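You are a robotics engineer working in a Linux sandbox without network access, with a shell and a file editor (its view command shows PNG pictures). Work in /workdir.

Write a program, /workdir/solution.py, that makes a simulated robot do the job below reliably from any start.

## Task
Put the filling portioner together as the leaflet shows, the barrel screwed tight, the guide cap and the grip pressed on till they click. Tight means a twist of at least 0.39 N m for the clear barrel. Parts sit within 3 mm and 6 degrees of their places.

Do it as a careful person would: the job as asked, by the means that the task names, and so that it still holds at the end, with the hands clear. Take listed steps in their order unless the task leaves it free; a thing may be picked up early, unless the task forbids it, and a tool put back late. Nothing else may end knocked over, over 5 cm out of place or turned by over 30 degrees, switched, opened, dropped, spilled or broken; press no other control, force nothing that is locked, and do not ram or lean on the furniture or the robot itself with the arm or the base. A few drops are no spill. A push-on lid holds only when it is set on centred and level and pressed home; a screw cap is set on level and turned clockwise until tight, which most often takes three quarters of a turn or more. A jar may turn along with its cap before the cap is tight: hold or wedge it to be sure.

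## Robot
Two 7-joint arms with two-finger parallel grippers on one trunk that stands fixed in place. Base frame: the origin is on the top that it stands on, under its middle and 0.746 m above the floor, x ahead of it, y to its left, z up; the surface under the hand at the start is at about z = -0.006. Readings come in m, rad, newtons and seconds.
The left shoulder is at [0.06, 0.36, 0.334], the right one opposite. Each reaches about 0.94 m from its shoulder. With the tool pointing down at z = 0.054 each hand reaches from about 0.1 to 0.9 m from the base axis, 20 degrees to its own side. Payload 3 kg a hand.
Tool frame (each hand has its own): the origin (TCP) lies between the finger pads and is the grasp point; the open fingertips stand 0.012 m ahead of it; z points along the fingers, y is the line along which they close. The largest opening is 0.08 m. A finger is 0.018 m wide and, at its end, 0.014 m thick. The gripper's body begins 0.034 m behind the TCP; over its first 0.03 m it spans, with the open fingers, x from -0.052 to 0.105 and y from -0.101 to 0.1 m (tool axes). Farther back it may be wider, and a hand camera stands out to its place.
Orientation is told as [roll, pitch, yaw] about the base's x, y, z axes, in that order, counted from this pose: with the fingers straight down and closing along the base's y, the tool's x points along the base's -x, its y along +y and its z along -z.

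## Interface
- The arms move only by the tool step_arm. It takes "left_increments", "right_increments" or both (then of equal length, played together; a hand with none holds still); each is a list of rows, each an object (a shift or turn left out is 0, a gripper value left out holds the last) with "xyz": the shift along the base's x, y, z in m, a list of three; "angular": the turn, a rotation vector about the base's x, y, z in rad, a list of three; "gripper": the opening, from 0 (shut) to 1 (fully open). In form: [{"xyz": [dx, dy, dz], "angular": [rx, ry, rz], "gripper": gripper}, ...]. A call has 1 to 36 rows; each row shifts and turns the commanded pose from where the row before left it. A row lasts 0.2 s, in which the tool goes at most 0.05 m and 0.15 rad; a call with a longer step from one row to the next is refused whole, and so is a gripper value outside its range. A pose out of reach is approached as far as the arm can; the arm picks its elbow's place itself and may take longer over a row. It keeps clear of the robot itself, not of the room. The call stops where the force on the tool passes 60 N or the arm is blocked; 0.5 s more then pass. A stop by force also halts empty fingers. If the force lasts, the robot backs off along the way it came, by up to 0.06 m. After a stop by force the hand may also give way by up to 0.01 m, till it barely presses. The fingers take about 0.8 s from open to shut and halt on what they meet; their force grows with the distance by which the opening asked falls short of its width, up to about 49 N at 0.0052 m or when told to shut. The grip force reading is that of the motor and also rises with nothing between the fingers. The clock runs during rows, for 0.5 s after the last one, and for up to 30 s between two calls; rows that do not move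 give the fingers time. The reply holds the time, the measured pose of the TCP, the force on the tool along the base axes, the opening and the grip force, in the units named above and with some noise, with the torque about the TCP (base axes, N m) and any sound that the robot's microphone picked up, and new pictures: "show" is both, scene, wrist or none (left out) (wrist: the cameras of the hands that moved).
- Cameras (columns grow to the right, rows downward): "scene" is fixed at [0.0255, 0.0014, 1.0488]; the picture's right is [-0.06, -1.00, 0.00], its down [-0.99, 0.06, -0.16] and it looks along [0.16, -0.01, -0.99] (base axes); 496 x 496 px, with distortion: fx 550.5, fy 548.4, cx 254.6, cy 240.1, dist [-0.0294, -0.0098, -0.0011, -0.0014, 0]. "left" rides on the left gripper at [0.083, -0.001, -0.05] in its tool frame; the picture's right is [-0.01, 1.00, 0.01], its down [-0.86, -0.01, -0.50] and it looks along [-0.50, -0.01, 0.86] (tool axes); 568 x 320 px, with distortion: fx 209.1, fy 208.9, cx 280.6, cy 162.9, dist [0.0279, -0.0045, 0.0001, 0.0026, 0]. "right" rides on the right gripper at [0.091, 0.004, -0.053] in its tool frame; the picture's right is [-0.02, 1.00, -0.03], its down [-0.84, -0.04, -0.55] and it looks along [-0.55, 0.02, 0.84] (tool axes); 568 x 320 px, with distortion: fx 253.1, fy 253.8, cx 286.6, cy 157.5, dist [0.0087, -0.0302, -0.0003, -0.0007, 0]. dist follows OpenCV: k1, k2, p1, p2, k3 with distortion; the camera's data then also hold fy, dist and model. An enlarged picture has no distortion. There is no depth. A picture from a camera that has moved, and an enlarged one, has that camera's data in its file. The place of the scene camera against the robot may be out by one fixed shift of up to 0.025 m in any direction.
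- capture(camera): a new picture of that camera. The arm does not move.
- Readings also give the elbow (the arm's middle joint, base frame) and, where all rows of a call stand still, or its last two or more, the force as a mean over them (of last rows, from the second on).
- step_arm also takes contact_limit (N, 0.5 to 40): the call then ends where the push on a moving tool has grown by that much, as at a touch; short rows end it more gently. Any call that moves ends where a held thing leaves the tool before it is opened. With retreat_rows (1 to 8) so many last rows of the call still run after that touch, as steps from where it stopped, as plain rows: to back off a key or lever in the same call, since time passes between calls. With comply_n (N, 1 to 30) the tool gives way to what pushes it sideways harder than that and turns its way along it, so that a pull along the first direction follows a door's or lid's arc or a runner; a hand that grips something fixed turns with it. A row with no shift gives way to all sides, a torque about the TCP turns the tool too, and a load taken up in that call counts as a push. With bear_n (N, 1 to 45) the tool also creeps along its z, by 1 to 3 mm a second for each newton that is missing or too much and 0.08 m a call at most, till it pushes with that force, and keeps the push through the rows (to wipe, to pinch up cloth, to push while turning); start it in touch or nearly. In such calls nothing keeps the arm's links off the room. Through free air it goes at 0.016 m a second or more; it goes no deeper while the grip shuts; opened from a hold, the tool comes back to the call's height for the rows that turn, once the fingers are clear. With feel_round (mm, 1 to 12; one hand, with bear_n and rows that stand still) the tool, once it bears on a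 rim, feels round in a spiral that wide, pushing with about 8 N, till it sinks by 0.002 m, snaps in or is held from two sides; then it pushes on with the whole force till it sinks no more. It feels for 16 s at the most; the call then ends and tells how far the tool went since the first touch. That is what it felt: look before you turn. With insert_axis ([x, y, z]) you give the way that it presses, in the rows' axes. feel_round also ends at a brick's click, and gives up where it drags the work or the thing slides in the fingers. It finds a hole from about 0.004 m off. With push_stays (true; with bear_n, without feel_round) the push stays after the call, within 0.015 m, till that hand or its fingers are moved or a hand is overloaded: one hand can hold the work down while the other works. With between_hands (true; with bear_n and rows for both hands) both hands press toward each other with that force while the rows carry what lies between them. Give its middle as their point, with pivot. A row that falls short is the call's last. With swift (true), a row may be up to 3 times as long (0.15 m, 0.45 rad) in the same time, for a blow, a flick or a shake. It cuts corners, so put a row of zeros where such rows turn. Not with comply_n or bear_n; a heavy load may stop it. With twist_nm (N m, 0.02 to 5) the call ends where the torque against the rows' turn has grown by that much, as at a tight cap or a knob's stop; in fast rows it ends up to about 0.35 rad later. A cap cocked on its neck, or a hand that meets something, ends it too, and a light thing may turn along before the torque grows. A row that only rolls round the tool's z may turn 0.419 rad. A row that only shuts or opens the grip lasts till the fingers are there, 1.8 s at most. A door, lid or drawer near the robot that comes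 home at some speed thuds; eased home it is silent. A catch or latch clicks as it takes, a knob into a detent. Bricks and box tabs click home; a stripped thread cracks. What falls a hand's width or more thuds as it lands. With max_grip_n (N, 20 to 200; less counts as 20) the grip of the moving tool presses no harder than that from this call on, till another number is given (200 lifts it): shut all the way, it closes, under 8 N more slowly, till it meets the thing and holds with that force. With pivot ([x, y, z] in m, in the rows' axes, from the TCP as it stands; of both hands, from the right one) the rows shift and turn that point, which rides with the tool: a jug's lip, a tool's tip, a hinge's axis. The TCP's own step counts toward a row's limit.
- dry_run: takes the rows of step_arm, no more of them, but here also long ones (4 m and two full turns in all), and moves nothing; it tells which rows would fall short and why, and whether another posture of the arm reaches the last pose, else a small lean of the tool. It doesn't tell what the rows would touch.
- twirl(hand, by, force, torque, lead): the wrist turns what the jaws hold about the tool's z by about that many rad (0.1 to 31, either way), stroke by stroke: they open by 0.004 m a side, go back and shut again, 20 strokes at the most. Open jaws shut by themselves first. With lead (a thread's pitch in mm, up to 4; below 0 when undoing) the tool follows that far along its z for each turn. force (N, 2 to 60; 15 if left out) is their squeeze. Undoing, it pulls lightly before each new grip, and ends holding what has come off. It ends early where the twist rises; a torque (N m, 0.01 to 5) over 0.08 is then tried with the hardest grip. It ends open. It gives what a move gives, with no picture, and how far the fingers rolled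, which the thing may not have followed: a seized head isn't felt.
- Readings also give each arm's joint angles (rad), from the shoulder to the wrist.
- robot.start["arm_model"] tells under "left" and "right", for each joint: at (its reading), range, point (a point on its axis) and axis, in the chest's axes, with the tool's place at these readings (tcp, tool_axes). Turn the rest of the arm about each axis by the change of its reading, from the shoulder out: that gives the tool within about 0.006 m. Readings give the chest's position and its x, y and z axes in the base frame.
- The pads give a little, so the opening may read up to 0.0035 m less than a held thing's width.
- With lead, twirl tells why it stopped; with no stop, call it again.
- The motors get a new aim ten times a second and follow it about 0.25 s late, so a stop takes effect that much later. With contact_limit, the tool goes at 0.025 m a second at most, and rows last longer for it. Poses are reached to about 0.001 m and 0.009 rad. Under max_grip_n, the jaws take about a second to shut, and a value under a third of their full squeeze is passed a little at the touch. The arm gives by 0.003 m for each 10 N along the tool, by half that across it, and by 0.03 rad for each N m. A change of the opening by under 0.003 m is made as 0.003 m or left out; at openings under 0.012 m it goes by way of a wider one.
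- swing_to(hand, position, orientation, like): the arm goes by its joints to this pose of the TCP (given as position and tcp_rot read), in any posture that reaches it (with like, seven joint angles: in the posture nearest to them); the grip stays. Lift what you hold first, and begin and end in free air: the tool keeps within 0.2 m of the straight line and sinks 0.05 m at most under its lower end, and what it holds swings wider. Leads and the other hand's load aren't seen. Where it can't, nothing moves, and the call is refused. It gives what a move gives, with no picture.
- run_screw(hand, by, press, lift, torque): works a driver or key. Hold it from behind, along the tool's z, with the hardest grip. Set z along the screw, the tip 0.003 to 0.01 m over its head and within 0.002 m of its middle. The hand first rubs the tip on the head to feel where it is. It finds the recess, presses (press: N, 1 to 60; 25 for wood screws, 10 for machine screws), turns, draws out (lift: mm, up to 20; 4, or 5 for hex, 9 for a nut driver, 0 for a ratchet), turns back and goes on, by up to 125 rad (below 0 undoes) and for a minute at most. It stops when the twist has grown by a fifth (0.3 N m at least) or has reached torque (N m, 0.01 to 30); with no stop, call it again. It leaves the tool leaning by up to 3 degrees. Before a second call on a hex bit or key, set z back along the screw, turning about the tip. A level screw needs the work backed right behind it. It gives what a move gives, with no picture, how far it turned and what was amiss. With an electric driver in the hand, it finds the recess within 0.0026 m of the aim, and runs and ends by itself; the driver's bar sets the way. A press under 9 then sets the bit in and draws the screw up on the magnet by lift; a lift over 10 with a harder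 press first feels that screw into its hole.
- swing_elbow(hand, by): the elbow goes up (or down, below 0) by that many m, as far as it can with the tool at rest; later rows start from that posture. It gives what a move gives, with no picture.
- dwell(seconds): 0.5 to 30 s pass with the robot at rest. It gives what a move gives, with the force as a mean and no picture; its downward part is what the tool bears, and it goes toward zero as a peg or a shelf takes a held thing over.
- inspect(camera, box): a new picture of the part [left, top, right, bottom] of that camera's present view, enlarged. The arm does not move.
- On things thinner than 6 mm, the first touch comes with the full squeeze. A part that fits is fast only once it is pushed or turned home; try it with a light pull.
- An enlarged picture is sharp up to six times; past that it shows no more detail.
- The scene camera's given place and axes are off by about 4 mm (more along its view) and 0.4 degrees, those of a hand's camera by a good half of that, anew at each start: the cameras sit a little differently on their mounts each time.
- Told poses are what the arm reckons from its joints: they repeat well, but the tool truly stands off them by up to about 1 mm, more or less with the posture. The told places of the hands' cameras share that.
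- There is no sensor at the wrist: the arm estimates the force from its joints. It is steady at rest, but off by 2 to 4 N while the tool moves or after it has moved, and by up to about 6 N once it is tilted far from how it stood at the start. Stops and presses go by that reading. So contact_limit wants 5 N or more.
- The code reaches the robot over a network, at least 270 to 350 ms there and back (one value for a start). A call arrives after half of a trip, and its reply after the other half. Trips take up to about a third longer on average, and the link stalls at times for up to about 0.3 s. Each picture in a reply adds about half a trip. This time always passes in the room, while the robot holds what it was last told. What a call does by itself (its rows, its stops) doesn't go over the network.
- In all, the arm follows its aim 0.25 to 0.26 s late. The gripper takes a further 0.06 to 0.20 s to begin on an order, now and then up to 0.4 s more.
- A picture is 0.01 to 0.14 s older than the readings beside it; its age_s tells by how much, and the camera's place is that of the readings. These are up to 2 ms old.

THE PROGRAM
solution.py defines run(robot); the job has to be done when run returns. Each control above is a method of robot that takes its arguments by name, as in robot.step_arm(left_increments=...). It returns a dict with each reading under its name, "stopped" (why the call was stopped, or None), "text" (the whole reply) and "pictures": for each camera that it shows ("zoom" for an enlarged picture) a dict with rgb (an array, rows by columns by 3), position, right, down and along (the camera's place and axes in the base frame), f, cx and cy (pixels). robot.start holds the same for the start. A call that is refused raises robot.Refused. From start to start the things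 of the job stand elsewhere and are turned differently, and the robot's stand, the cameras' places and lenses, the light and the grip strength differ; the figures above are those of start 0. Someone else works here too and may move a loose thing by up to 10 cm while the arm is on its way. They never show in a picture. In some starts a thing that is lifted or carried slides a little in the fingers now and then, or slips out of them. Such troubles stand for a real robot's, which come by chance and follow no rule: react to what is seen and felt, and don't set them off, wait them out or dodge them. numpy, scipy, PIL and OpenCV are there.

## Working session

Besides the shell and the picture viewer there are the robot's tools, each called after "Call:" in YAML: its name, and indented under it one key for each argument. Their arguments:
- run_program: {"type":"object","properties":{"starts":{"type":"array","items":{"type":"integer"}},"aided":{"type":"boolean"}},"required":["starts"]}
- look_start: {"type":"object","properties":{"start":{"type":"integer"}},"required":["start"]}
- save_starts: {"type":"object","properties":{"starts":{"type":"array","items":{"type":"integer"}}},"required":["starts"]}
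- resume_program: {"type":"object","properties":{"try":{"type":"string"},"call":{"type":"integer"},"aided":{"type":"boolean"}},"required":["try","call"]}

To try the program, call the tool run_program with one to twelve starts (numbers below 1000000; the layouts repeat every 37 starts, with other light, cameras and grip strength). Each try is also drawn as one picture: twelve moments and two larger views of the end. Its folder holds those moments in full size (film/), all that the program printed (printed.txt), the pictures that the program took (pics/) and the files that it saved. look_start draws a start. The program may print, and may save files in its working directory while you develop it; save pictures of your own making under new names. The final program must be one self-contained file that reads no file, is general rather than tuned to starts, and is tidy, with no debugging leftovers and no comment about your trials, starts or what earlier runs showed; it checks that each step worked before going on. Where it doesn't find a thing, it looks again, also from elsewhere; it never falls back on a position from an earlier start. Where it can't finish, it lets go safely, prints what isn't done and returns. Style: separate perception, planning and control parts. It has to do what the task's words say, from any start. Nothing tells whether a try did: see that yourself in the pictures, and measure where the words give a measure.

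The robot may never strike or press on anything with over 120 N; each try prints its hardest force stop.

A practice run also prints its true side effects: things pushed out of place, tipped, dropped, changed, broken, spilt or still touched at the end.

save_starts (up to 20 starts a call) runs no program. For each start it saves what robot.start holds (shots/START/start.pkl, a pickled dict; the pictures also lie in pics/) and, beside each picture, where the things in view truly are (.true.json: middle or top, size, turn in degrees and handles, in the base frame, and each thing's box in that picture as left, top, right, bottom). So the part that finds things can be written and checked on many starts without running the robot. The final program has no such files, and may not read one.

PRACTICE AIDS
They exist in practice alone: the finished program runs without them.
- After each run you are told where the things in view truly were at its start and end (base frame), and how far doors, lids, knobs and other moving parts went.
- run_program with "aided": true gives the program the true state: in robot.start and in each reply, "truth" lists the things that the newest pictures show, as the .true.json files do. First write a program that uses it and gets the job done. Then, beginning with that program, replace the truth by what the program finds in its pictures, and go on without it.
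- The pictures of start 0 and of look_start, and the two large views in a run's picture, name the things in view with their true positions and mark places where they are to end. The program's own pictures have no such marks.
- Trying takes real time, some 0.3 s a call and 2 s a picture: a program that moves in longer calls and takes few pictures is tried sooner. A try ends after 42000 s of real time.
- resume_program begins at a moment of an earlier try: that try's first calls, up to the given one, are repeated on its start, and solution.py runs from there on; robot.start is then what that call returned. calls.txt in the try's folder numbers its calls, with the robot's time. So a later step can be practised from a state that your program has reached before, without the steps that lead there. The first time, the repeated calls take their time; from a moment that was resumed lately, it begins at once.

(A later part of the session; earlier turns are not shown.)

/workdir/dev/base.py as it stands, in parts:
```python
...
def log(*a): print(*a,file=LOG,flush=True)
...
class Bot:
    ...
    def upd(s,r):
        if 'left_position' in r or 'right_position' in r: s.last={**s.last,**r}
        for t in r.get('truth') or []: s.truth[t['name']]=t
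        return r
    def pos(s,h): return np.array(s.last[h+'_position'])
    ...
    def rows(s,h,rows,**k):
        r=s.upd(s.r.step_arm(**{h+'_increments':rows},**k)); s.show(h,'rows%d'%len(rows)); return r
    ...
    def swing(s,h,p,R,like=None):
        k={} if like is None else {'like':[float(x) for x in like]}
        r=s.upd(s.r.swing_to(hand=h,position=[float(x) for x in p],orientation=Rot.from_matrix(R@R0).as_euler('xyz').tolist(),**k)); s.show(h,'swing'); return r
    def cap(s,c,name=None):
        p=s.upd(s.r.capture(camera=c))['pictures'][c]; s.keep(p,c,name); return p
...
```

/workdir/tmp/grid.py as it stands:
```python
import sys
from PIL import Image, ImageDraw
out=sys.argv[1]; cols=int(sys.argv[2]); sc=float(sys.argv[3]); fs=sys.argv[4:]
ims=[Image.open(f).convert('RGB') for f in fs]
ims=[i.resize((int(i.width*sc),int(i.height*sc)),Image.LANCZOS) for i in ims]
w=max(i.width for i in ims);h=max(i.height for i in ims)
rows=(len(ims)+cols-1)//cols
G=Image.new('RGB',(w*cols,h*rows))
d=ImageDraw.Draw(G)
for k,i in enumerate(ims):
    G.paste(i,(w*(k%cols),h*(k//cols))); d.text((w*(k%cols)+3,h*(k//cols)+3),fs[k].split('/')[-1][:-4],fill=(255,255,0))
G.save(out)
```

```bash
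cd /workdir; cut -c1-330 runs/005_start14/log.txt | head -40; R=runs/005_start14; python3 tmp/grid.py tmp/a.png 4 0.85 $R/*z.png
```

```text
 t 0.0 [0.5912 0.2666 0.3514] [0.0, 0.0, 0.0] F [0.0, 0.0, 0.0] T [0.0, 0.0, 0.0] gap 0.08 0.1 q [0.079, -0.038, 0.094, 2.063, 0.005, 1.117, 0.171] None ['head pan, tilt: [0.213, 1.091]']
 t 0.0 [ 0.6181 -0.2481  0.3395] [0.0, 0.0, -0.002] F [0.0, 0.0, 0.0] T [0.0, 0.0, 0.0] gap 0.08 0.1 q [0.115, 0.058, 0.084, 1.977, -0.005, 1.107, 0.202] None ['head pan, tilt: [0.213, 1.091]']
rows6 t 3.3 [ 0.4507 -0.3999  0.3498] [0.0, 0.0, -0.002] F [0.4, -0.7, -0.4] T [0.21, 0.0, 0.03] gap 0.08 0.0 q [-0.014, -0.494, -0.08, 2.519, -0.042, 1.115, -0.066] None ["right joints allow a turn about the tool's z of: [3.142, -4.538]", 'head pan, tilt: [0.213, 1.091]']
rows9 t 5.9 [0.4127 0.2703 0.2494] [-0.002, -0.002, -1.204] F [0.7, -1.2, 0.5] T [0.22, 0.33, -0.17] gap 0.08 0.1 q [0.243, -0.45, 0.007, 2.761, 0.007, 0.831, -0.96] None ["left joints allow a turn about the tool's z of: [3.491, -3.665]", 'head pan, tilt: [0.213, 1.091]']
rows4 t 7.7 [0.4312 0.223  0.1307] [0.002, 0.003, -1.197] F [-0.1, 1.8, 1.0] T [-0.13, 0.23, -0.13] gap 0.08 0.0 q [0.279, -0.031, 0.075, 2.742, -0.003, 0.431, -0.84] None ["left joints allow a turn about the tool's z of: [2.793, -2.793]", 'head pan, tilt: [0.213, 1.091]']
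rows5 t 10.9 [0.3694 0.382  0.1409] [0.003, -0.3, -1.201] F [1.3, -1.2, 1.7] T [0.06, 0.18, -0.11] gap 0.08 0.1 q [0.234, -0.333, -0.4, 3.03, 0.45, 0.387, -1.766] None ["left joints allow a turn about the tool's z of: [1.92, -4.189]", 'head pan, tilt: [0.213, 1.091]']
rows3 t 14.3 [0.3709 0.3818 0.2497] [-0.002, -0.002, -1.195] F [0.2, -1.2, 0.0] T [0.05, 0.24, -0.14] gap 0.08 0.1 q [-0.066, -0.651, -0.003, 2.904, 0.0, 0.888, -1.265] None ["left joints allow a turn about the tool's z of: [3.142, -4.189]", 'head pan, tilt: [0.213, 1.091]']
rows18 t 18.8 [0.3757 0.4557 0.2494] [0.003, 0.002, 1.195] F [0.5, -2.6, -0.6] T [0.32, 0.1, -0.04] gap 0.08 0.1 q [-0.658, -0.614, 0.394, 2.847, 0.288, 0.895, 0.682] None ["left joints allow a turn about the tool's z of: [5.411, -1.92]", 'head pan, tilt: [0.213, 1.091]']
rows3 t 20.9 [0.3941 0.5028 0.1607] [-0.005, 0.0, 1.197] F [-0.2, -1.7, 1.2] T [0.2, 0.07, -0.12] gap 0.08 0.1 q [-0.775, -0.232, 0.412, 2.836, 0.19, 0.524, 0.656] None ["left joints allow a turn about the tool's z of: [4.538, -2.094]", 'head pan, tilt: [0.213, 1.091]']
rows5 t 24.4 [0.3431 0.3734 0.1437] [-0.002, -0.245, 1.201] F [-1.7, 0.6, -0.2] T [0.04, 0.07, -0.28] gap 0.08 0.0 q [-0.869, -1.03, 1.45, 3.033, 1.244, 0.831, 0.541] None ["left hand out of reach, approached as far as the arm can: row 5 (row 5: the arm would meet the robot's body; short by 0.031 m and 0.052 rad)", "left joints 
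rows3 t 26.6 [0.3434 0.3737 0.1498] [0.002, -0.232, 1.199] F [-1.2, -1.2, -0.1] T [0.09, -0.02, -0.16] gap 0.08 0.2 q [-0.866, -1.052, 1.415, 3.032, 1.22, 0.867, 0.536] None ["left hand out of reach, approached as far as the arm can: row 1 (row 1: the arm would meet the robot's body; short by 0.029 m and 0.07 rad)", "left joints
rows18 t 31.1 [0.4621 0.1724 0.2508] [0.0, 0.002, -1.199] F [0.5, 0.1, -1.0] T [0.05, 0.25, -0.12] gap 0.08 0.0 q [-0.789, -0.536, 1.203, 2.484, 0.614, 0.967, -1.22] None ["left joints allow a turn about the tool's z of: [2.793, -2.967]", 'head pan, tilt: [0.213, 1.091]']
rows4 t 32.8 [0.4813 0.126  0.13  ] [-0.002, 0.005, -1.194] F [-1.0, 0.4, 1.0] T [0.05, -0.08, -0.06] gap 0.08 0.1 q [-1.408, -0.478, 1.976, 2.412, 0.74, 0.675, -1.204] None ["left joints allow a turn about the tool's z of: [2.793, -3.491]", 'head pan, tilt: [0.213, 1.091]']
rows5 t 35.9 [0.4185 0.2854 0.1395] [0.003, -0.309, -1.201] F [0.8, -1.5, 1.7] T [0.18, 0.34, 0.03] gap 0.08 0.1 q [-0.792, -0.265, 1.068, 2.827, 1.138, 0.527, -1.95] None ["left joints allow a turn about the tool's z of: [1.745, -4.014]", 'head pan, tilt: [0.213, 1.091]']
rows3 t 38.6 [0.4193 0.2848 0.2502] [-0.003, 0.005, -1.199] F [0.1, -1.3, -0.1] T [0.1, 0.1, -0.13] gap 0.08 0.1 q [-0.766, -0.749, 0.988, 2.7, 0.71, 1.047, -1.536] None ["left joints allow a turn about the tool's z of: [3.491, -2.443]", 'head pan, tilt: [0.213, 1.091]']
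rows23 t 45.5 [0.1798 0.1721 0.2499] [0.0, 0.002, 2.002] F [1.1, -0.5, 0.1] T [0.11, 0.31, -0.26] gap 0.08 0.1 q [1.911, -1.632, -0.951, 3.033, -0.96, 1.693, -2.459] None ["left joints allow a turn about the tool's z of: [1.047, -0.873]", 'head pan, tilt: [0.213, 1.091]']
rows4 t 46.5 [0.1795 0.1741 0.2449] [0.0, -0.007, 2.004] F [1.8, -0.1, 0.6] T [-0.02, 0.39, -0.15] gap 0.08 0.0 q [1.965, -1.723, -1.004, 3.032, -1.018, 1.785, -2.409] None ['left hand out of reach, approached as far as the arm can: row 1 (row 1: joint 2, 4 at its end (1 is at the shoulder); short by 0.027 m and 0.0 rad)', "left
rows5 t 49.6 [0.2312 0.0617 0.1396] [0.004, -0.299, 2.0] F [-0.4, 0.7, 0.0] T [0.19, -0.08, -0.2] gap 0.08 0.1 q [2.52, -1.218, -1.538, 2.59, -1.138, 1.499, -2.377] None ["left joints allow a turn about the tool's z of: [1.222, -5.061]", 'head pan, tilt: [0.213, 1.091]']
rows3 t 52.6 [0.2313 0.0617 0.25  ] [-0.002, 0.005, 1.995] F [1.0, -0.9, 0.0] T [0.2, 0.19, -0.21] gap 0.08 0.0 q [2.29, -1.321, -1.161, 2.712, -1.103, 1.504, -2.391] None ["left joints allow a turn about the tool's z of: [1.222, -6.109]", 'head pan, tilt: [0.213, 1.091]']
rows11 t 55.8 [0.3161 0.2304 0.3019] [-0.009, 0.014, 1.244] F [0.5, 0.1, -0.2] T [0.12, 0.19, -0.22] gap 0.08 0.1 q [1.738, -1.641, -0.956, 2.766, -1.014, 1.836, -3.618] stopped in row 7 (left hand): the arm was blocked; the commanded pose is now the measured one ['left hand out of reach, approached as far as the arm can: row 6 
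rows9 t 58.5 [ 0.296  -0.2226  0.2499] [-0.002, 0.0, -1.206] F [0.2, 0.8, -0.4] T [-0.03, -0.03, 0.1] gap 0.08 0.0 q [0.094, -0.908, 0.501, 2.986, 0.45, 1.047, 1.386] None ["right joints allow a turn about the tool's z of: [1.222, -6.283]", 'the left upper arm leant on something, up to 14 N', 'head pan, tilt: [0.213, 1.091]', 'h
rows4 t 60.2 [ 0.3132 -0.2703  0.1387] [0.004, 0.0, -1.197] F [-0.1, 1.2, 0.2] T [-0.04, -0.06, 0.14] gap 0.08 0.0 q [-0.553, -0.911, 1.283, 3.033, 1.208, 0.942, 0.771] None ["right joints allow a turn about the tool's z of: [1.396, -4.363]", 'the left upper arm leant on something, up to 47 N', 'head pan, tilt: [0.213, 1.091]', 
rows5 t 63.5 [ 0.309  -0.2563  0.1385] [0.007, -0.027, -1.192] F [-0.3, -1.4, 0.0] T [0.18, -0.13, 0.04] gap 0.08 0.0 q [-0.496, -0.932, 1.307, 3.032, 1.213, 0.941, 0.838] stopped in row 2 (left hand): the arm was blocked (upper arm on something outside); the commanded pose is now the measured one ["right joints allow a turn abo
rows3 t 66.4 [ 0.3087 -0.2567  0.2504] [-0.005, 0.005, -1.201] F [0.4, -0.3, -0.1] T [0.02, 0.02, 0.11] gap 0.08 0.0 q [-0.435, -1.196, 0.887, 2.944, 0.84, 1.332, 0.923] None ["right joints allow a turn about the tool's z of: [1.222, -6.109]", 'head pan, tilt: [0.213, 1.091]', 'hardest press of base, trunk or arm so far: 203 N',
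rows3 t 68.6 [ 0.4214 -0.2196  0.25  ] [0.004, 0.0, -1.201] F [0.7, -0.1, -1.0] T [0.03, -0.07, 0.05] gap 0.08 0.1 q [-0.791, -0.857, 1.14, 2.627, 0.857, 1.14, 0.922] None ["right joints allow a turn about the tool's z of: [1.222, -5.236]", 'head pan, tilt: [0.213, 1.091]', 'hardest press of base, trunk or arm so far: 203 N', 's
rows4 t 70.3 [ 0.4401 -0.2648  0.1305] [-0.002, 0.002, -1.197] F [0.7, 0.8, -0.1] T [-0.01, -0.02, 0.13] gap 0.08 0.1 q [-1.194, -0.621, 1.599, 2.67, 1.025, 0.75, 0.731] None ["right joints allow a turn about the tool's z of: [1.396, -4.887]", 'head pan, tilt: [0.213, 1.091]', 'hardest press of base, trunk or arm so far: 203 N',
rows5 t 73.5 [ 0.3778 -0.1078  0.1396] [0.002, -0.304, -1.204] F [0.0, 0.2, -1.6] T [-0.12, -0.19, 0.04] gap 0.08 0.0 q [-0.752, -0.934, 1.66, 2.567, 0.899, 0.906, 1.354] None ["right joints allow a turn about the tool's z of: [0.349, -5.934]", 'head pan, tilt: [0.213, 1.091]', 'hardest press of base, trunk or arm so far: 203 N'
rows3 t 76.1 [ 0.3788 -0.1079  0.2494] [0.002, 0.0, -1.197] F [-0.5, -1.2, -2.1] T [0.23, -0.1, -0.07] gap 0.08 0.1 q [-0.562, -0.827, 1.194, 2.573, 0.859, 1.131, 1.222] None ["right joints allow a turn about the tool's z of: [0.873, -5.411]", 'head pan, tilt: [0.213, 1.091]', 'hardest press of base, trunk or arm so far: 203 N',
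rows18 t 80.5 [0.4684 0.0709 0.2499] [-0.009, 0.003, 1.203] F [-0.2, -0.4, -0.4] T [0.15, -0.19, 0.15] gap 0.08 0.0 q [-1.347, -0.428, 2.079, 1.981, 0.438, 0.988, -0.682] None ["right joints allow a turn about the tool's z of: [2.967, -3.142]", 'head pan, tilt: [0.213, 1.091]', 'hardest press of base, trunk or arm so far: 203 N'
rows2 t 82.7 [0.4873 0.1179 0.206 ] [0.007, -0.002, 1.199] F [0.5, -1.4, -0.7] T [0.26, -0.1, 0.04] gap 0.08 0.0 q [-1.909, -0.452, 2.707, 1.831, 0.244, 0.913, -0.513] None ["right joints allow a turn about the tool's z of: [0.175, -3.142]", 'head pan, tilt: [0.213, 1.091]', 'hardest press of base, trunk or arm so far: 203 N', '
rows5 t 86.6 [ 0.4261 -0.0401  0.1397] [-0.002, -0.302, 1.195] F [0.0, 1.3, -0.2] T [0.01, -0.18, 0.09] gap 0.08 0.0 q [-1.688, -0.171, 2.487, 2.545, 0.894, 0.272, -1.218] None ["right joints allow a turn about the tool's z of: [3.491, -2.443]", 'head pan, tilt: [0.213, 1.091]', 'hardest press of base, trunk or arm so far: 203 N
rows3 t 89.4 [ 0.426  -0.0405  0.2506] [0.0, 0.002, 1.2] F [0.9, -0.6, -0.3] T [0.09, 0.01, 0.02] gap 0.08 0.0 q [-1.386, 0.145, 2.11, 2.381, -0.168, 0.845, -0.36] None ["right joints allow a turn about the tool's z of: [2.443, -3.84]", 'head pan, tilt: [0.213, 1.091]', 'hardest press of base, trunk or arm so far: 203 N', 'stops
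rows4 t 91.9 [0.311  0.0356 0.2499] [0.002, 0.002, 1.205] F [0.3, 0.5, -1.5] T [0.08, -0.11, 0.1] gap 0.08 0.1 q [-1.29, 0.183, 2.3, 2.438, -0.182, 0.838, -0.063] None ["right joints allow a turn about the tool's z of: [2.094, -4.189]", 'head pan, tilt: [0.213, 1.091]', 'hardest press of base, trunk or arm so far: 203 N', 'stops
rows3 t 93.4 [0.3296 0.0822 0.1827] [0.002, -0.002, 1.196] F [0.0, -0.3, -0.7] T [0.05, -0.18, 0.12] gap 0.08 0.1 q [-1.243, -0.209, 2.271, 2.321, 0.253, 0.698, -0.353] None ["right joints allow a turn about the tool's z of: [2.618, -3.316]", 'head pan, tilt: [0.213, 1.091]', 'hardest press of base, trunk or arm so far: 203 N', 
rows5 t 96.4 [ 0.2665 -0.0754  0.141 ] [0.0, -0.302, 1.197] F [1.2, 0.8, -0.4] T [0.1, 0.04, 0.15] gap 0.08 0.1 q [-1.653, 0.215, 2.36, 3.018, -0.602, 0.014, 0.101] None ["right joints allow a turn about the tool's z of: [2.094, -1.571]", 'head pan, tilt: [0.213, 1.091]', 'hardest press of base, trunk or arm so far: 203 N', 'sto
rows3 t 99.0 [ 0.2667 -0.0756  0.2493] [-0.001, -0.002, 1.206] F [-0.8, 0.2, -1.2] T [0.13, -0.19, 0.06] gap 0.08 0.1 q [-1.573, 0.606, 2.482, 2.777, -0.457, 0.916, 0.086] None ["right joints allow a turn about the tool's z of: [2.094, -4.189]", 'head pan, tilt: [0.213, 1.091]', 'hardest press of base, trunk or arm so far: 203 N
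```

View /workdir/runs/005_start14/film.png

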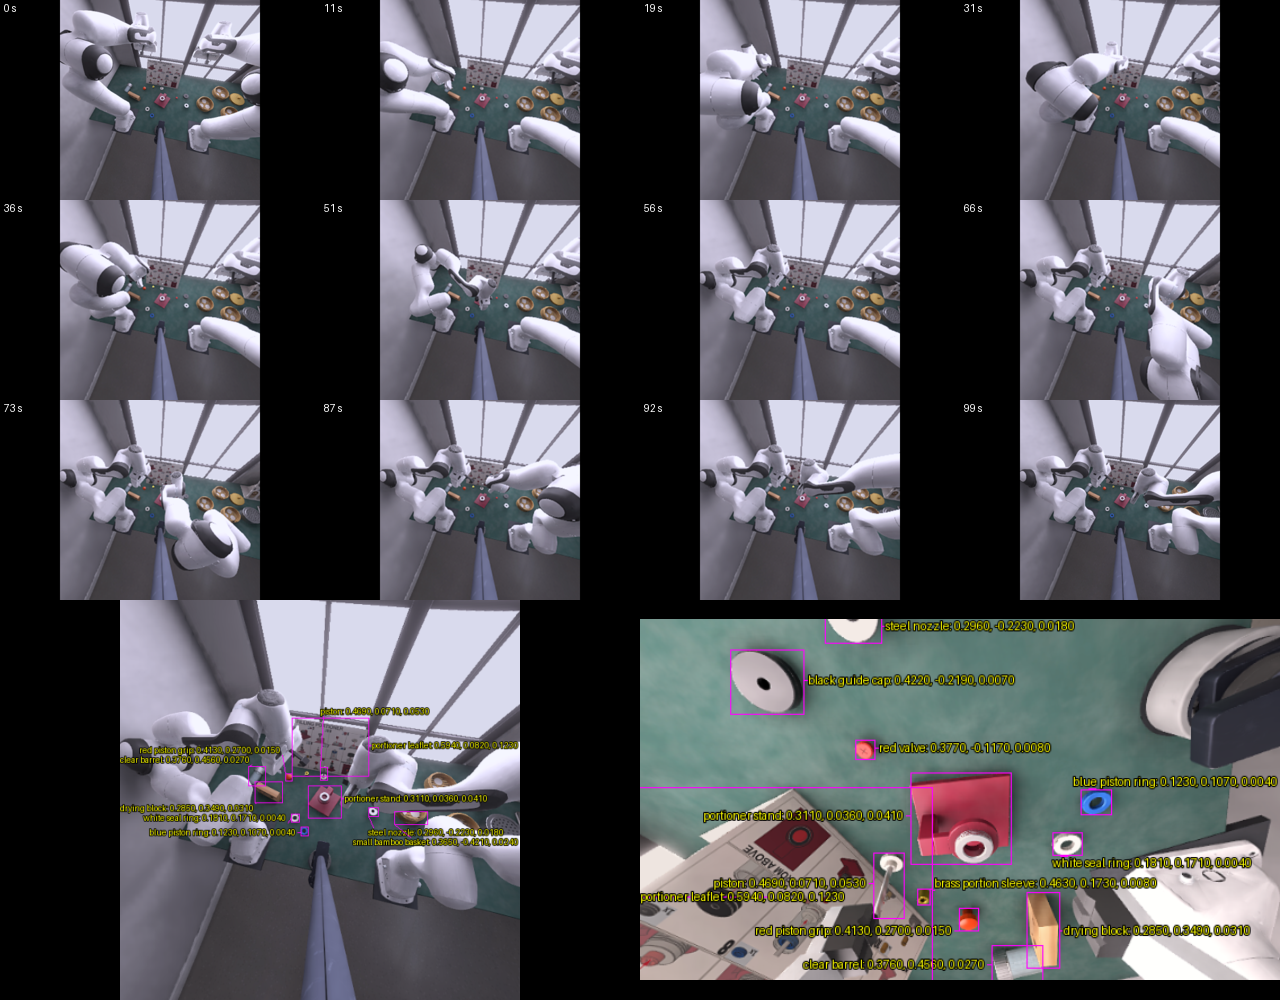

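View /workdir/tmp/a.png

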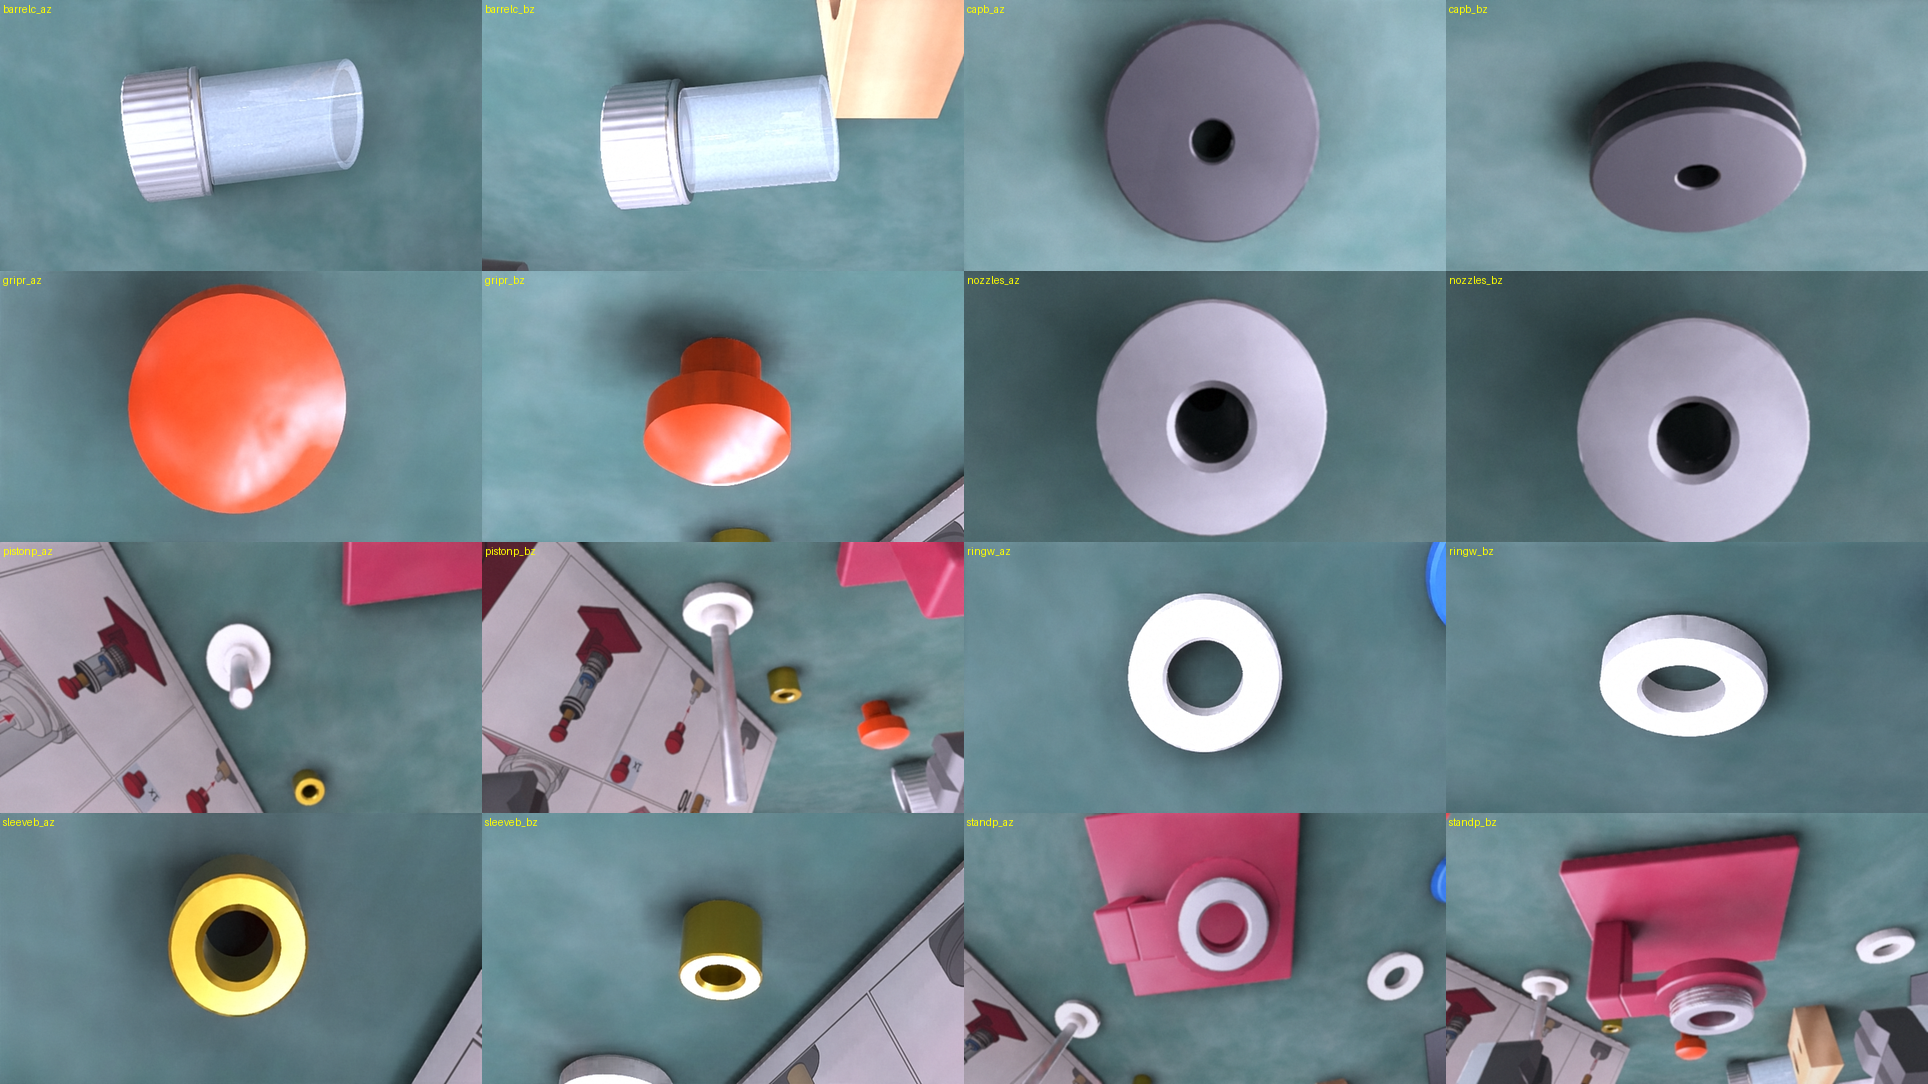

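```bash
mkdir -p /workdir/src && cd /workdir && cat > src/00_head.py <<'E'
"""Assembles the filling portioner with two arms and their hand cameras.

Sections: geometry and part models, perception, planning, control, the job itself.
Lengths are in metres, angles in radians, all in the robot's base frame unless said otherwise.
"""
import itertools
from dataclasses import dataclass, replace

import cv2
import numpy as np
from scipy import ndimage
from scipy.optimize import least_squares
from scipy.spatial import ConvexHull
from scipy.spatial.transform import Rotation

# ======================================================================================
# Geometry
# ======================================================================================

MM = 0.001
UP = np.array([0.0, 0.0, 1.0])
TOOL_DOWN = np.diag([-1.0, 1.0, -1.0])
HANDS = ("left", "right")


def unit(v):
    v = np.asarray(v, float)
    return v / np.maximum(np.linalg.norm(v, axis=-1, keepdims=True), 1e-12)


def turn(vector):
    """Rotation matrix (or matrices) of a rotation vector."""
    return Rotation.from_rotvec(np.array(vector, float)).as_matrix()


def heading(angle):
    return np.array([np.cos(angle), np.sin(angle), 0.0])


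def angle_between(a, b):
    return float(np.arctan2(np.linalg.norm(np.cross(a, b)), np.dot(a, b)))


def across(axis):
    """Two unit vectors square to an axis and to each other."""
    u = unit(np.cross([0.0, 1.0, 0.0] if abs(axis[2]) > 0.7 else UP, axis))
    return u, np.cross(axis, u)


def tool_axes(yaw, lean=0.0):
    """Tool pointing down, leant about its closing line (above 0: camera side up), then turned."""
    return turn(yaw * UP) @ turn([0.0, lean, 0.0]) @ TOOL_DOWN


def other(hand):
    return HANDS[1 - HANDS.index(hand)]


@dataclass(frozen=True)
class Pose:
    """A frame: its origin p and its axes as the columns of R."""
    p: np.ndarray
    R: np.ndarray

    def outward(self, points):
        return np.asarray(points) @ self.R.T + self.p

    def inverse(self):
        return Pose(-self.R.T @ self.p, self.R.T)

    def shifted(self, by):
        return Pose(self.p + by, self.R)

    def __matmul__(self, inner):
        return Pose(self.outward(inner.p), self.R @ inner.R)

E
cat > src/40_kin.py <<'E'

# ======================================================================================
# Planning: kinematics
# ======================================================================================

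def spin(axis, angles):
    """Rotation matrices about one axis for many angles."""
    K = np.cross(np.eye(3), axis)
    angles = np.asarray(angles)[..., None, None]
    return np.eye(3) + np.sin(angles) * K + (1 - np.cos(angles)) * (K @ K)


def apply(R, v):
    return (R @ v[..., None])[..., 0]


def angle_about(axis, start, end):
    """The turn about an axis that takes one vector to another."""
    return np.arctan2(np.cross(start, end) @ axis, np.sum(start * end, -1) - (start @ axis) * (end @ axis))


def two_turns(outer, inner, start, end, branch):
    """Turns about two square axes (the inner one first) that take start to end; NaN where none does."""
    a, b = end @ outer, start @ inner
    rest = np.sum(end * end, -1) - a * a - b * b
    c = branch * np.sqrt(np.where(rest >= 0, rest, np.nan))
    via = a[:, None] * outer + b[:, None] * inner + c[:, None] * np.cross(outer, inner)
    return angle_about(outer, via, end), angle_about(inner, start, via)


class Arm:
    """Forward and inverse kinematics of one arm, described as it stands with all joints at zero."""

    def __init__(self, model, chest):
        self.limits = np.array(model["range"])
        self.axes = unit(np.array(model["axis"]) @ chest.R.T)
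        self.points = chest.outward(model["point"])
        tool = chest @ Pose(np.array(model["tcp"]), np.array(model["tool_axes"]).T)
        R, t = (x[0] for x in self.links(-np.array([model["at"]])))
        self.axes, self.points = apply(R, self.axes), apply(R, self.points) + t
        self.tool = Pose(t[6], R[6]) @ tool
        self.shoulder, self.elbow, self.wrist = self.points[[1, 3, 5]]

    def links(self, postures):
        """The turn and shift of each of the seven links, for many postures."""
        R, t = np.eye(3), np.zeros(3)
        turns, shifts = [], []
        for axis, point, angles in zip(self.axes, self.points, np.asarray(postures).T):
            joint = spin(axis, angles)
            R, t = R @ joint, t + apply(R, point - joint @ point)
            turns.append(R)
            shifts.append(t)
        return np.stack(turns, 1), np.stack(shifts, 1)

    def pose(self, posture):
        R, t = self.links([posture])
        return Pose(t[0, 6], R[0, 6]) @ self.tool

    def slack(self, postures):
        """How far each joint is from the nearer end of its range."""
        return np.minimum(postures - self.limits[:, 0], self.limits[:, 1] - postures)

    def postures(self, pose, step=0.03):
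        """All postures that reach a pose, sampled along the last joint."""
        last, wrist_branch, shoulder_branch = (
            g.ravel() for g in np.meshgrid(np.arange(*self.limits[6], step), [1, -1], [1, -1]))
        whole = pose @ self.tool.inverse()
        back = spin(self.axes[6], -last)
        R, t = whole.R @ back, whole.outward(self.points[6] - back @ self.points[6])
        seen_from_hand = apply(R.transpose(0, 2, 1), self.shoulder - t) - self.wrist
        upper, fore = self.elbow - self.shoulder, self.wrist - self.elbow
        cosine = ((np.sum(seen_from_hand ** 2, -1) - upper @ upper - fore @ fore)
                  / (2 * np.linalg.norm(upper) * np.linalg.norm(fore)))
        q = np.empty((len(last), 7))
        q[:, 3] = angle_about(self.axes[3], fore, upper) + np.arccos(np.where(abs(cosine) <= 1, cosine, np.nan))
        seen_from_forearm = spin(self.axes[3], -q[:, 3]) @ -upper - fore
        q[:, 4], q[:, 5] = two_turns(self.axes[4], self.axes[5], seen_from_hand, seen_from_forearm, wrist_branch)
        for j in (5, 4, 3):
            R = R @ spin(self.axes[j], -q[:, j])
        along = np.broadcast_to(self.axes[2], (len(q), 3))
        q[:, 0], q[:, 1] = two_turns(self.axes[0], self.axes[1], along, R @ self.axes[2], shoulder_branch)
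        R = spin(self.axes[1], -q[:, 1]) @ spin(self.axes[0], -q[:, 0]) @ R
        q[:, 2] = angle_about(self.axes[2], self.axes[1], R @ self.axes[1])
        q[:, 6] = last
        return q[np.all(self.slack(q) > 0.02, 1)]

    def follow(self, posture, poses):
        """The postures of the least joint motion through a row of poses; None if a joint runs out."""
        q, path = np.array(posture, float), []
        for pose in poses:
            for _ in range(8):
                R, t = (x[0] for x in self.links([q]))
                now = Pose(t[6], R[6]) @ self.tool
                miss = np.r_[pose.p - now.p, Rotation.from_matrix(pose.R @ now.R.T).as_rotvec()]
                if np.linalg.norm(miss) < 5e-4:
                    break
                axes = apply(R, self.axes)
                J = np.c_[np.cross(axes, now.p - apply(R, self.points) - t), axes].T
                q = q + J.T @ np.linalg.solve(J @ J.T + 1e-5 * np.eye(6), miss)
            else:
                return None
            if self.slack(q).min() < 0.01:
                return None
            path.append(q)
        return np.array(path)

E
cat > dev/t_kin.py <<'E'
exec(open('/workdir/src/00_head.py').read());exec(open('/workdir/src/40_kin.py').read())
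import pickle,time
np.set_printoptions(precision=4,suppress=True,linewidth=200)
d=pickle.load(open('/workdir/shots/14/start.pkl','rb'))
chest=Pose(np.array(d['chest position']),np.array(d['chest axes']).T)
A={h:Arm(d['arm_model'][h],chest) for h in HANDS}
for h in HANDS:
    a=A[h];print(a.axes,a.points,a.tool)
    t=time.time();P=Pose(np.array([0.35,0.0,0.1]),tool_axes(0.3,0.2));Q=a.postures(P);print(len(Q),time.time()-t)
    print(max(np.linalg.norm(a.pose(q).p-P.p) for q in Q),max(np.abs(a.pose(q).R-P.R).max() for q in Q))
a=A['left']
q0=[-0.789, -0.536, 1.203, 2.484, 0.614, 0.967, -1.22];p0=a.pose(q0);print(p0.p)
print(a.follow(q0,[Pose(p0.p+(np.array([0.4813,0.126,0.13])-p0.p)*k/10,p0.R) for k in range(11)])[-1], [-1.408, -0.478, 1.976, 2.412, 0.74, 0.675, -1.204])
q0=[-0.658, -0.614, 0.394, 2.847, 0.288, 0.895, 0.682];p0=a.pose(q0);print(p0.p)
print(a.follow(q0,[Pose(p0.p+(np.array([0.3941,0.5028,0.1607])-p0.p)*k/10,p0.R) for k in range(11)])[-1],[-0.775, -0.232, 0.412, 2.836, 0.19, 0.524, 0.656])
print(tool_axes(0,0.5))
E
python3 dev/t_kin.py
```

```text
[[ 0.      0.     -1.    ]
 [-0.0001  1.     -0.    ]
 [-0.      0.     -1.    ]
 [ 0.      1.     -0.    ]
 [-0.0001 -0.     -1.    ]
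 [ 0.0001  1.     -0.    ]
 [-0.0001  0.     -1.    ]] [[ 0.06    0.3601  0.334 ]
 [ 0.06    0.3601  0.334 ]
 [ 0.06    0.3601  0.65  ]
 [ 0.1425  0.3601  0.6501]
 [ 0.0601  0.3601  1.0341]
 [ 0.0601  0.3601  1.0341]
 [-0.0279  0.3601  1.1411]] Pose(p=array([-0.0278,  0.3602,  1.2411]), R=array([[ 1.    ,  0.    ,  0.0001],
       [-0.    ,  1.    , -0.    ],
       [-0.0001,  0.    ,  1.    ]]))
98 0.001873016357421875
0.00012991208530231424 4.732812514118834e-07
[[ 0.      0.      1.    ]
 [-0.      1.     -0.    ]
 [-0.      0.      1.    ]
 [ 0.      1.     -0.    ]
 [-0.0001  0.0001  1.    ]
 [-0.      1.     -0.0001]
 [-0.0001  0.0001  1.    ]] [[ 0.06   -0.3599  0.334 ]
 [ 0.06   -0.3599  0.334 ]
 [ 0.06   -0.3599  0.65  ]
 [ 0.1425 -0.3599  0.65  ]
 [ 0.0599 -0.3599  1.034 ]
 [ 0.0599 -0.3599  1.034 ]
 [-0.028  -0.3599  1.141 ]] Pose(p=array([-0.0281, -0.3598,  1.241 ]), R=array([[ 1.    , -0.0002, -0.0001],
       [ 0.0002,  1.    ,  0.0001],
       [ 0.0001, -0.0001,  1.    ]]))
95 0.0014052391052246094
5.812356145455101e-05 1.3423056058892158e-06
[0.4619 0.1724 0.2509]
[-1.4127 -0.4688  1.9798  2.4147  0.7301  0.6671 -1.2024] [-1.408, -0.478, 1.976, 2.412, 0.74, 0.675, -1.204]
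[0.3756 0.4558 0.2495]
[-0.7886 -0.2309  0.4252  2.8322  0.1881  0.5308  0.6599] [-0.775, -0.232, 0.412, 2.836, 0.19, 0.524, 0.656]
[[-0.8776  0.     -0.4794]
 [ 0.      1.      0.    ]
 [ 0.4794  0.     -0.8776]]
```

```bash
cd /workdir && cat > dev/e2.py <<'E'
def run(robot):
    import time
    b=Bot(robot); d=robot.start
    chest=Pose(np.array(d['chest position']),np.array(d['chest axes']).T)
    A={h:Arm(d['arm_model'][h],chest) for h in HANDS}
    mount={}
    for h in HANDS:
        p=d['pictures'][h]
        mount[h]=A[h].pose(d['arm_model'][h]['at']).inverse()@Pose(p['position'],np.c_[p['right'],p['down'],p['along']])
    def best(h,P):
        Q=A[h].postures(P,0.01); c=10*np.sum(np.maximum(0,0.35-A[h].slack(Q))**2,1)+0.5*abs(Q[:,2])+0.3*abs(Q[:,4])+0.1*abs(Q[:,0])
        return Q[c.argmin()]
    def go(h,q):
        P=A[h].pose(q); t=time.time()
        try: b.swing(h,P.p,P.R,q)
        except robot.Refused as e: log('REFUSED',e); print('refused',e)
        log('   dq',b.q(h)-q,'dp',b.pos(h)-P.p,'real',time.time()-t)
    up={h+'_increments':[{'xyz':[-0.01,0,(0.43-b.pos(h)[2])/5]}]*5 for h in HANDS}
    b.upd(robot.step_arm(**up))
    park=np.array([0,-0.5,0,2.1,0,1.54,0])
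    for h in HANDS: go(h,park)
    for h,sg in zip(HANDS,(1,-1)):
        m=mount[h]; lean0=np.arctan2(-m.R[0,2],m.R[2,2])
        for k,(c,yaw,dl) in enumerate([((0.27,0.42,0.5),0,-0.1),((0.5,0.4,0.5),0,0),((0.5,0.1,0.5),0,0),((0.3,0.15,0.47),-0.3,-0.1),((0.13,0.15,0.47),-1.2,-0.1)]):
            R=tool_axes(yaw*sg,lean0+dl); P=Pose(np.array(c)*[1,sg,1]-R@m.p,R)
            go(h,best(h,P)); t=time.time(); b.cap(h,f'v_{h}{k}'); log('pic',time.time()-t)
        go(h,park)
    b.cap('scene','v_scene')
    if TEST:
        h='right'
        go(h,best(h,Pose(np.array([0.35,-0.1,0.3]),tool_axes(0.7))))
        for k in range(6): b.rows(h,[{'xyz':[0.0003,0,0]}])
        for k in range(4): b.rows(h,[{'xyz':[-0.0003,0,0]}])
        for k in range(3): b.rows(h,[{}])
        for k in range(3): b.rows(h,[{'xyz':[0,0,-0.002]}]*5)
        for k in range(3): b.rows(h,[{'xyz':[0,0,0.002]}]*5)
        b.rows(h,[{'xyz':[0,0,-0.03]}]*2);b.rows(h,[{'xyz':[0,0,0.03]}]*2)
        log(robot.dry_run(right_increments=[{'xyz':[-0.25,-0.2,-0.2]}]))
        log(b.last)
E
(cat src/00_head.py src/40_kin.py dev/base.py dev/e2.py; echo TEST=True) > solution.py
```

```text
(no output)
```

Call:
run_program:
  starts: [34]
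  aided: true

```text
start 34: the program ran to its end; ended at 68 s after 49 calls; force stops 1, the hardest at 60 N; side effects: none; picture: runs/006_start34/film.png
truly, at the start (base frame, m): portioner stand middle [0.243, -0.081, 0.041], turned -83.0 degrees; steel nozzle middle [0.378, 0.008, 0.017], turned -43.0 degrees; red valve middle [0.367, -0.449, 0.006], turned 45.0 degrees; white seal ring middle [0.525, 0.14, 0.001], turned 104.0 degrees; piston middle [0.319, -0.233, 0.054], turned -138.0 degrees; blue piston ring middle [0.21, -0.298, 0.001], turned 171.0 degrees; brass portion sleeve middle [0.396, -0.07, 0.006], turned 56.0 degrees; clear barrel middle [0.294, 0.256, 0.026], turned 167.0 degrees; black guide cap middle [0.188, -0.219, 0.005], turned 176.0 degrees; red piston grip middle [0.333, -0.333, 0.013], turned 92.0 degrees; portioner leaflet middle [0.58, -0.187, 0.131], turned -95.0 degrees; drying block middle [0.304, 0.109, 0.071], turned 69.0 degrees; small bamboo basket middle [0.262, -0.701, 0.023], turned -78.0 degrees
truly, at the end (base frame, m): portioner stand middle [0.243, -0.081, 0.041], turned -83.0 degrees; steel nozzle middle [0.378, 0.008, 0.017], turned -43.0 degrees; red valve middle [0.367, -0.449, 0.006], turned 45.0 degrees; white seal ring middle [0.525, 0.14, 0.001], turned 104.0 degrees; piston middle [0.319, -0.233, 0.054], turned -138.0 degrees; blue piston ring middle [0.21, -0.298, 0.001], turned 171.0 degrees; brass portion sleeve middle [0.396, -0.07, 0.006], turned 56.0 degrees; clear barrel middle [0.294, 0.256, 0.026], turned 167.0 degrees; black guide cap middle [0.188, -0.219, 0.005], turned 176.0 degrees; red piston grip middle [0.333, -0.333, 0.013], turned 92.0 degrees; drying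 block middle [0.304, 0.109, 0.071], turned 69.0 degrees; portioner leaflet middle [0.58, -0.187, 0.131], turned -95.0 degrees
```

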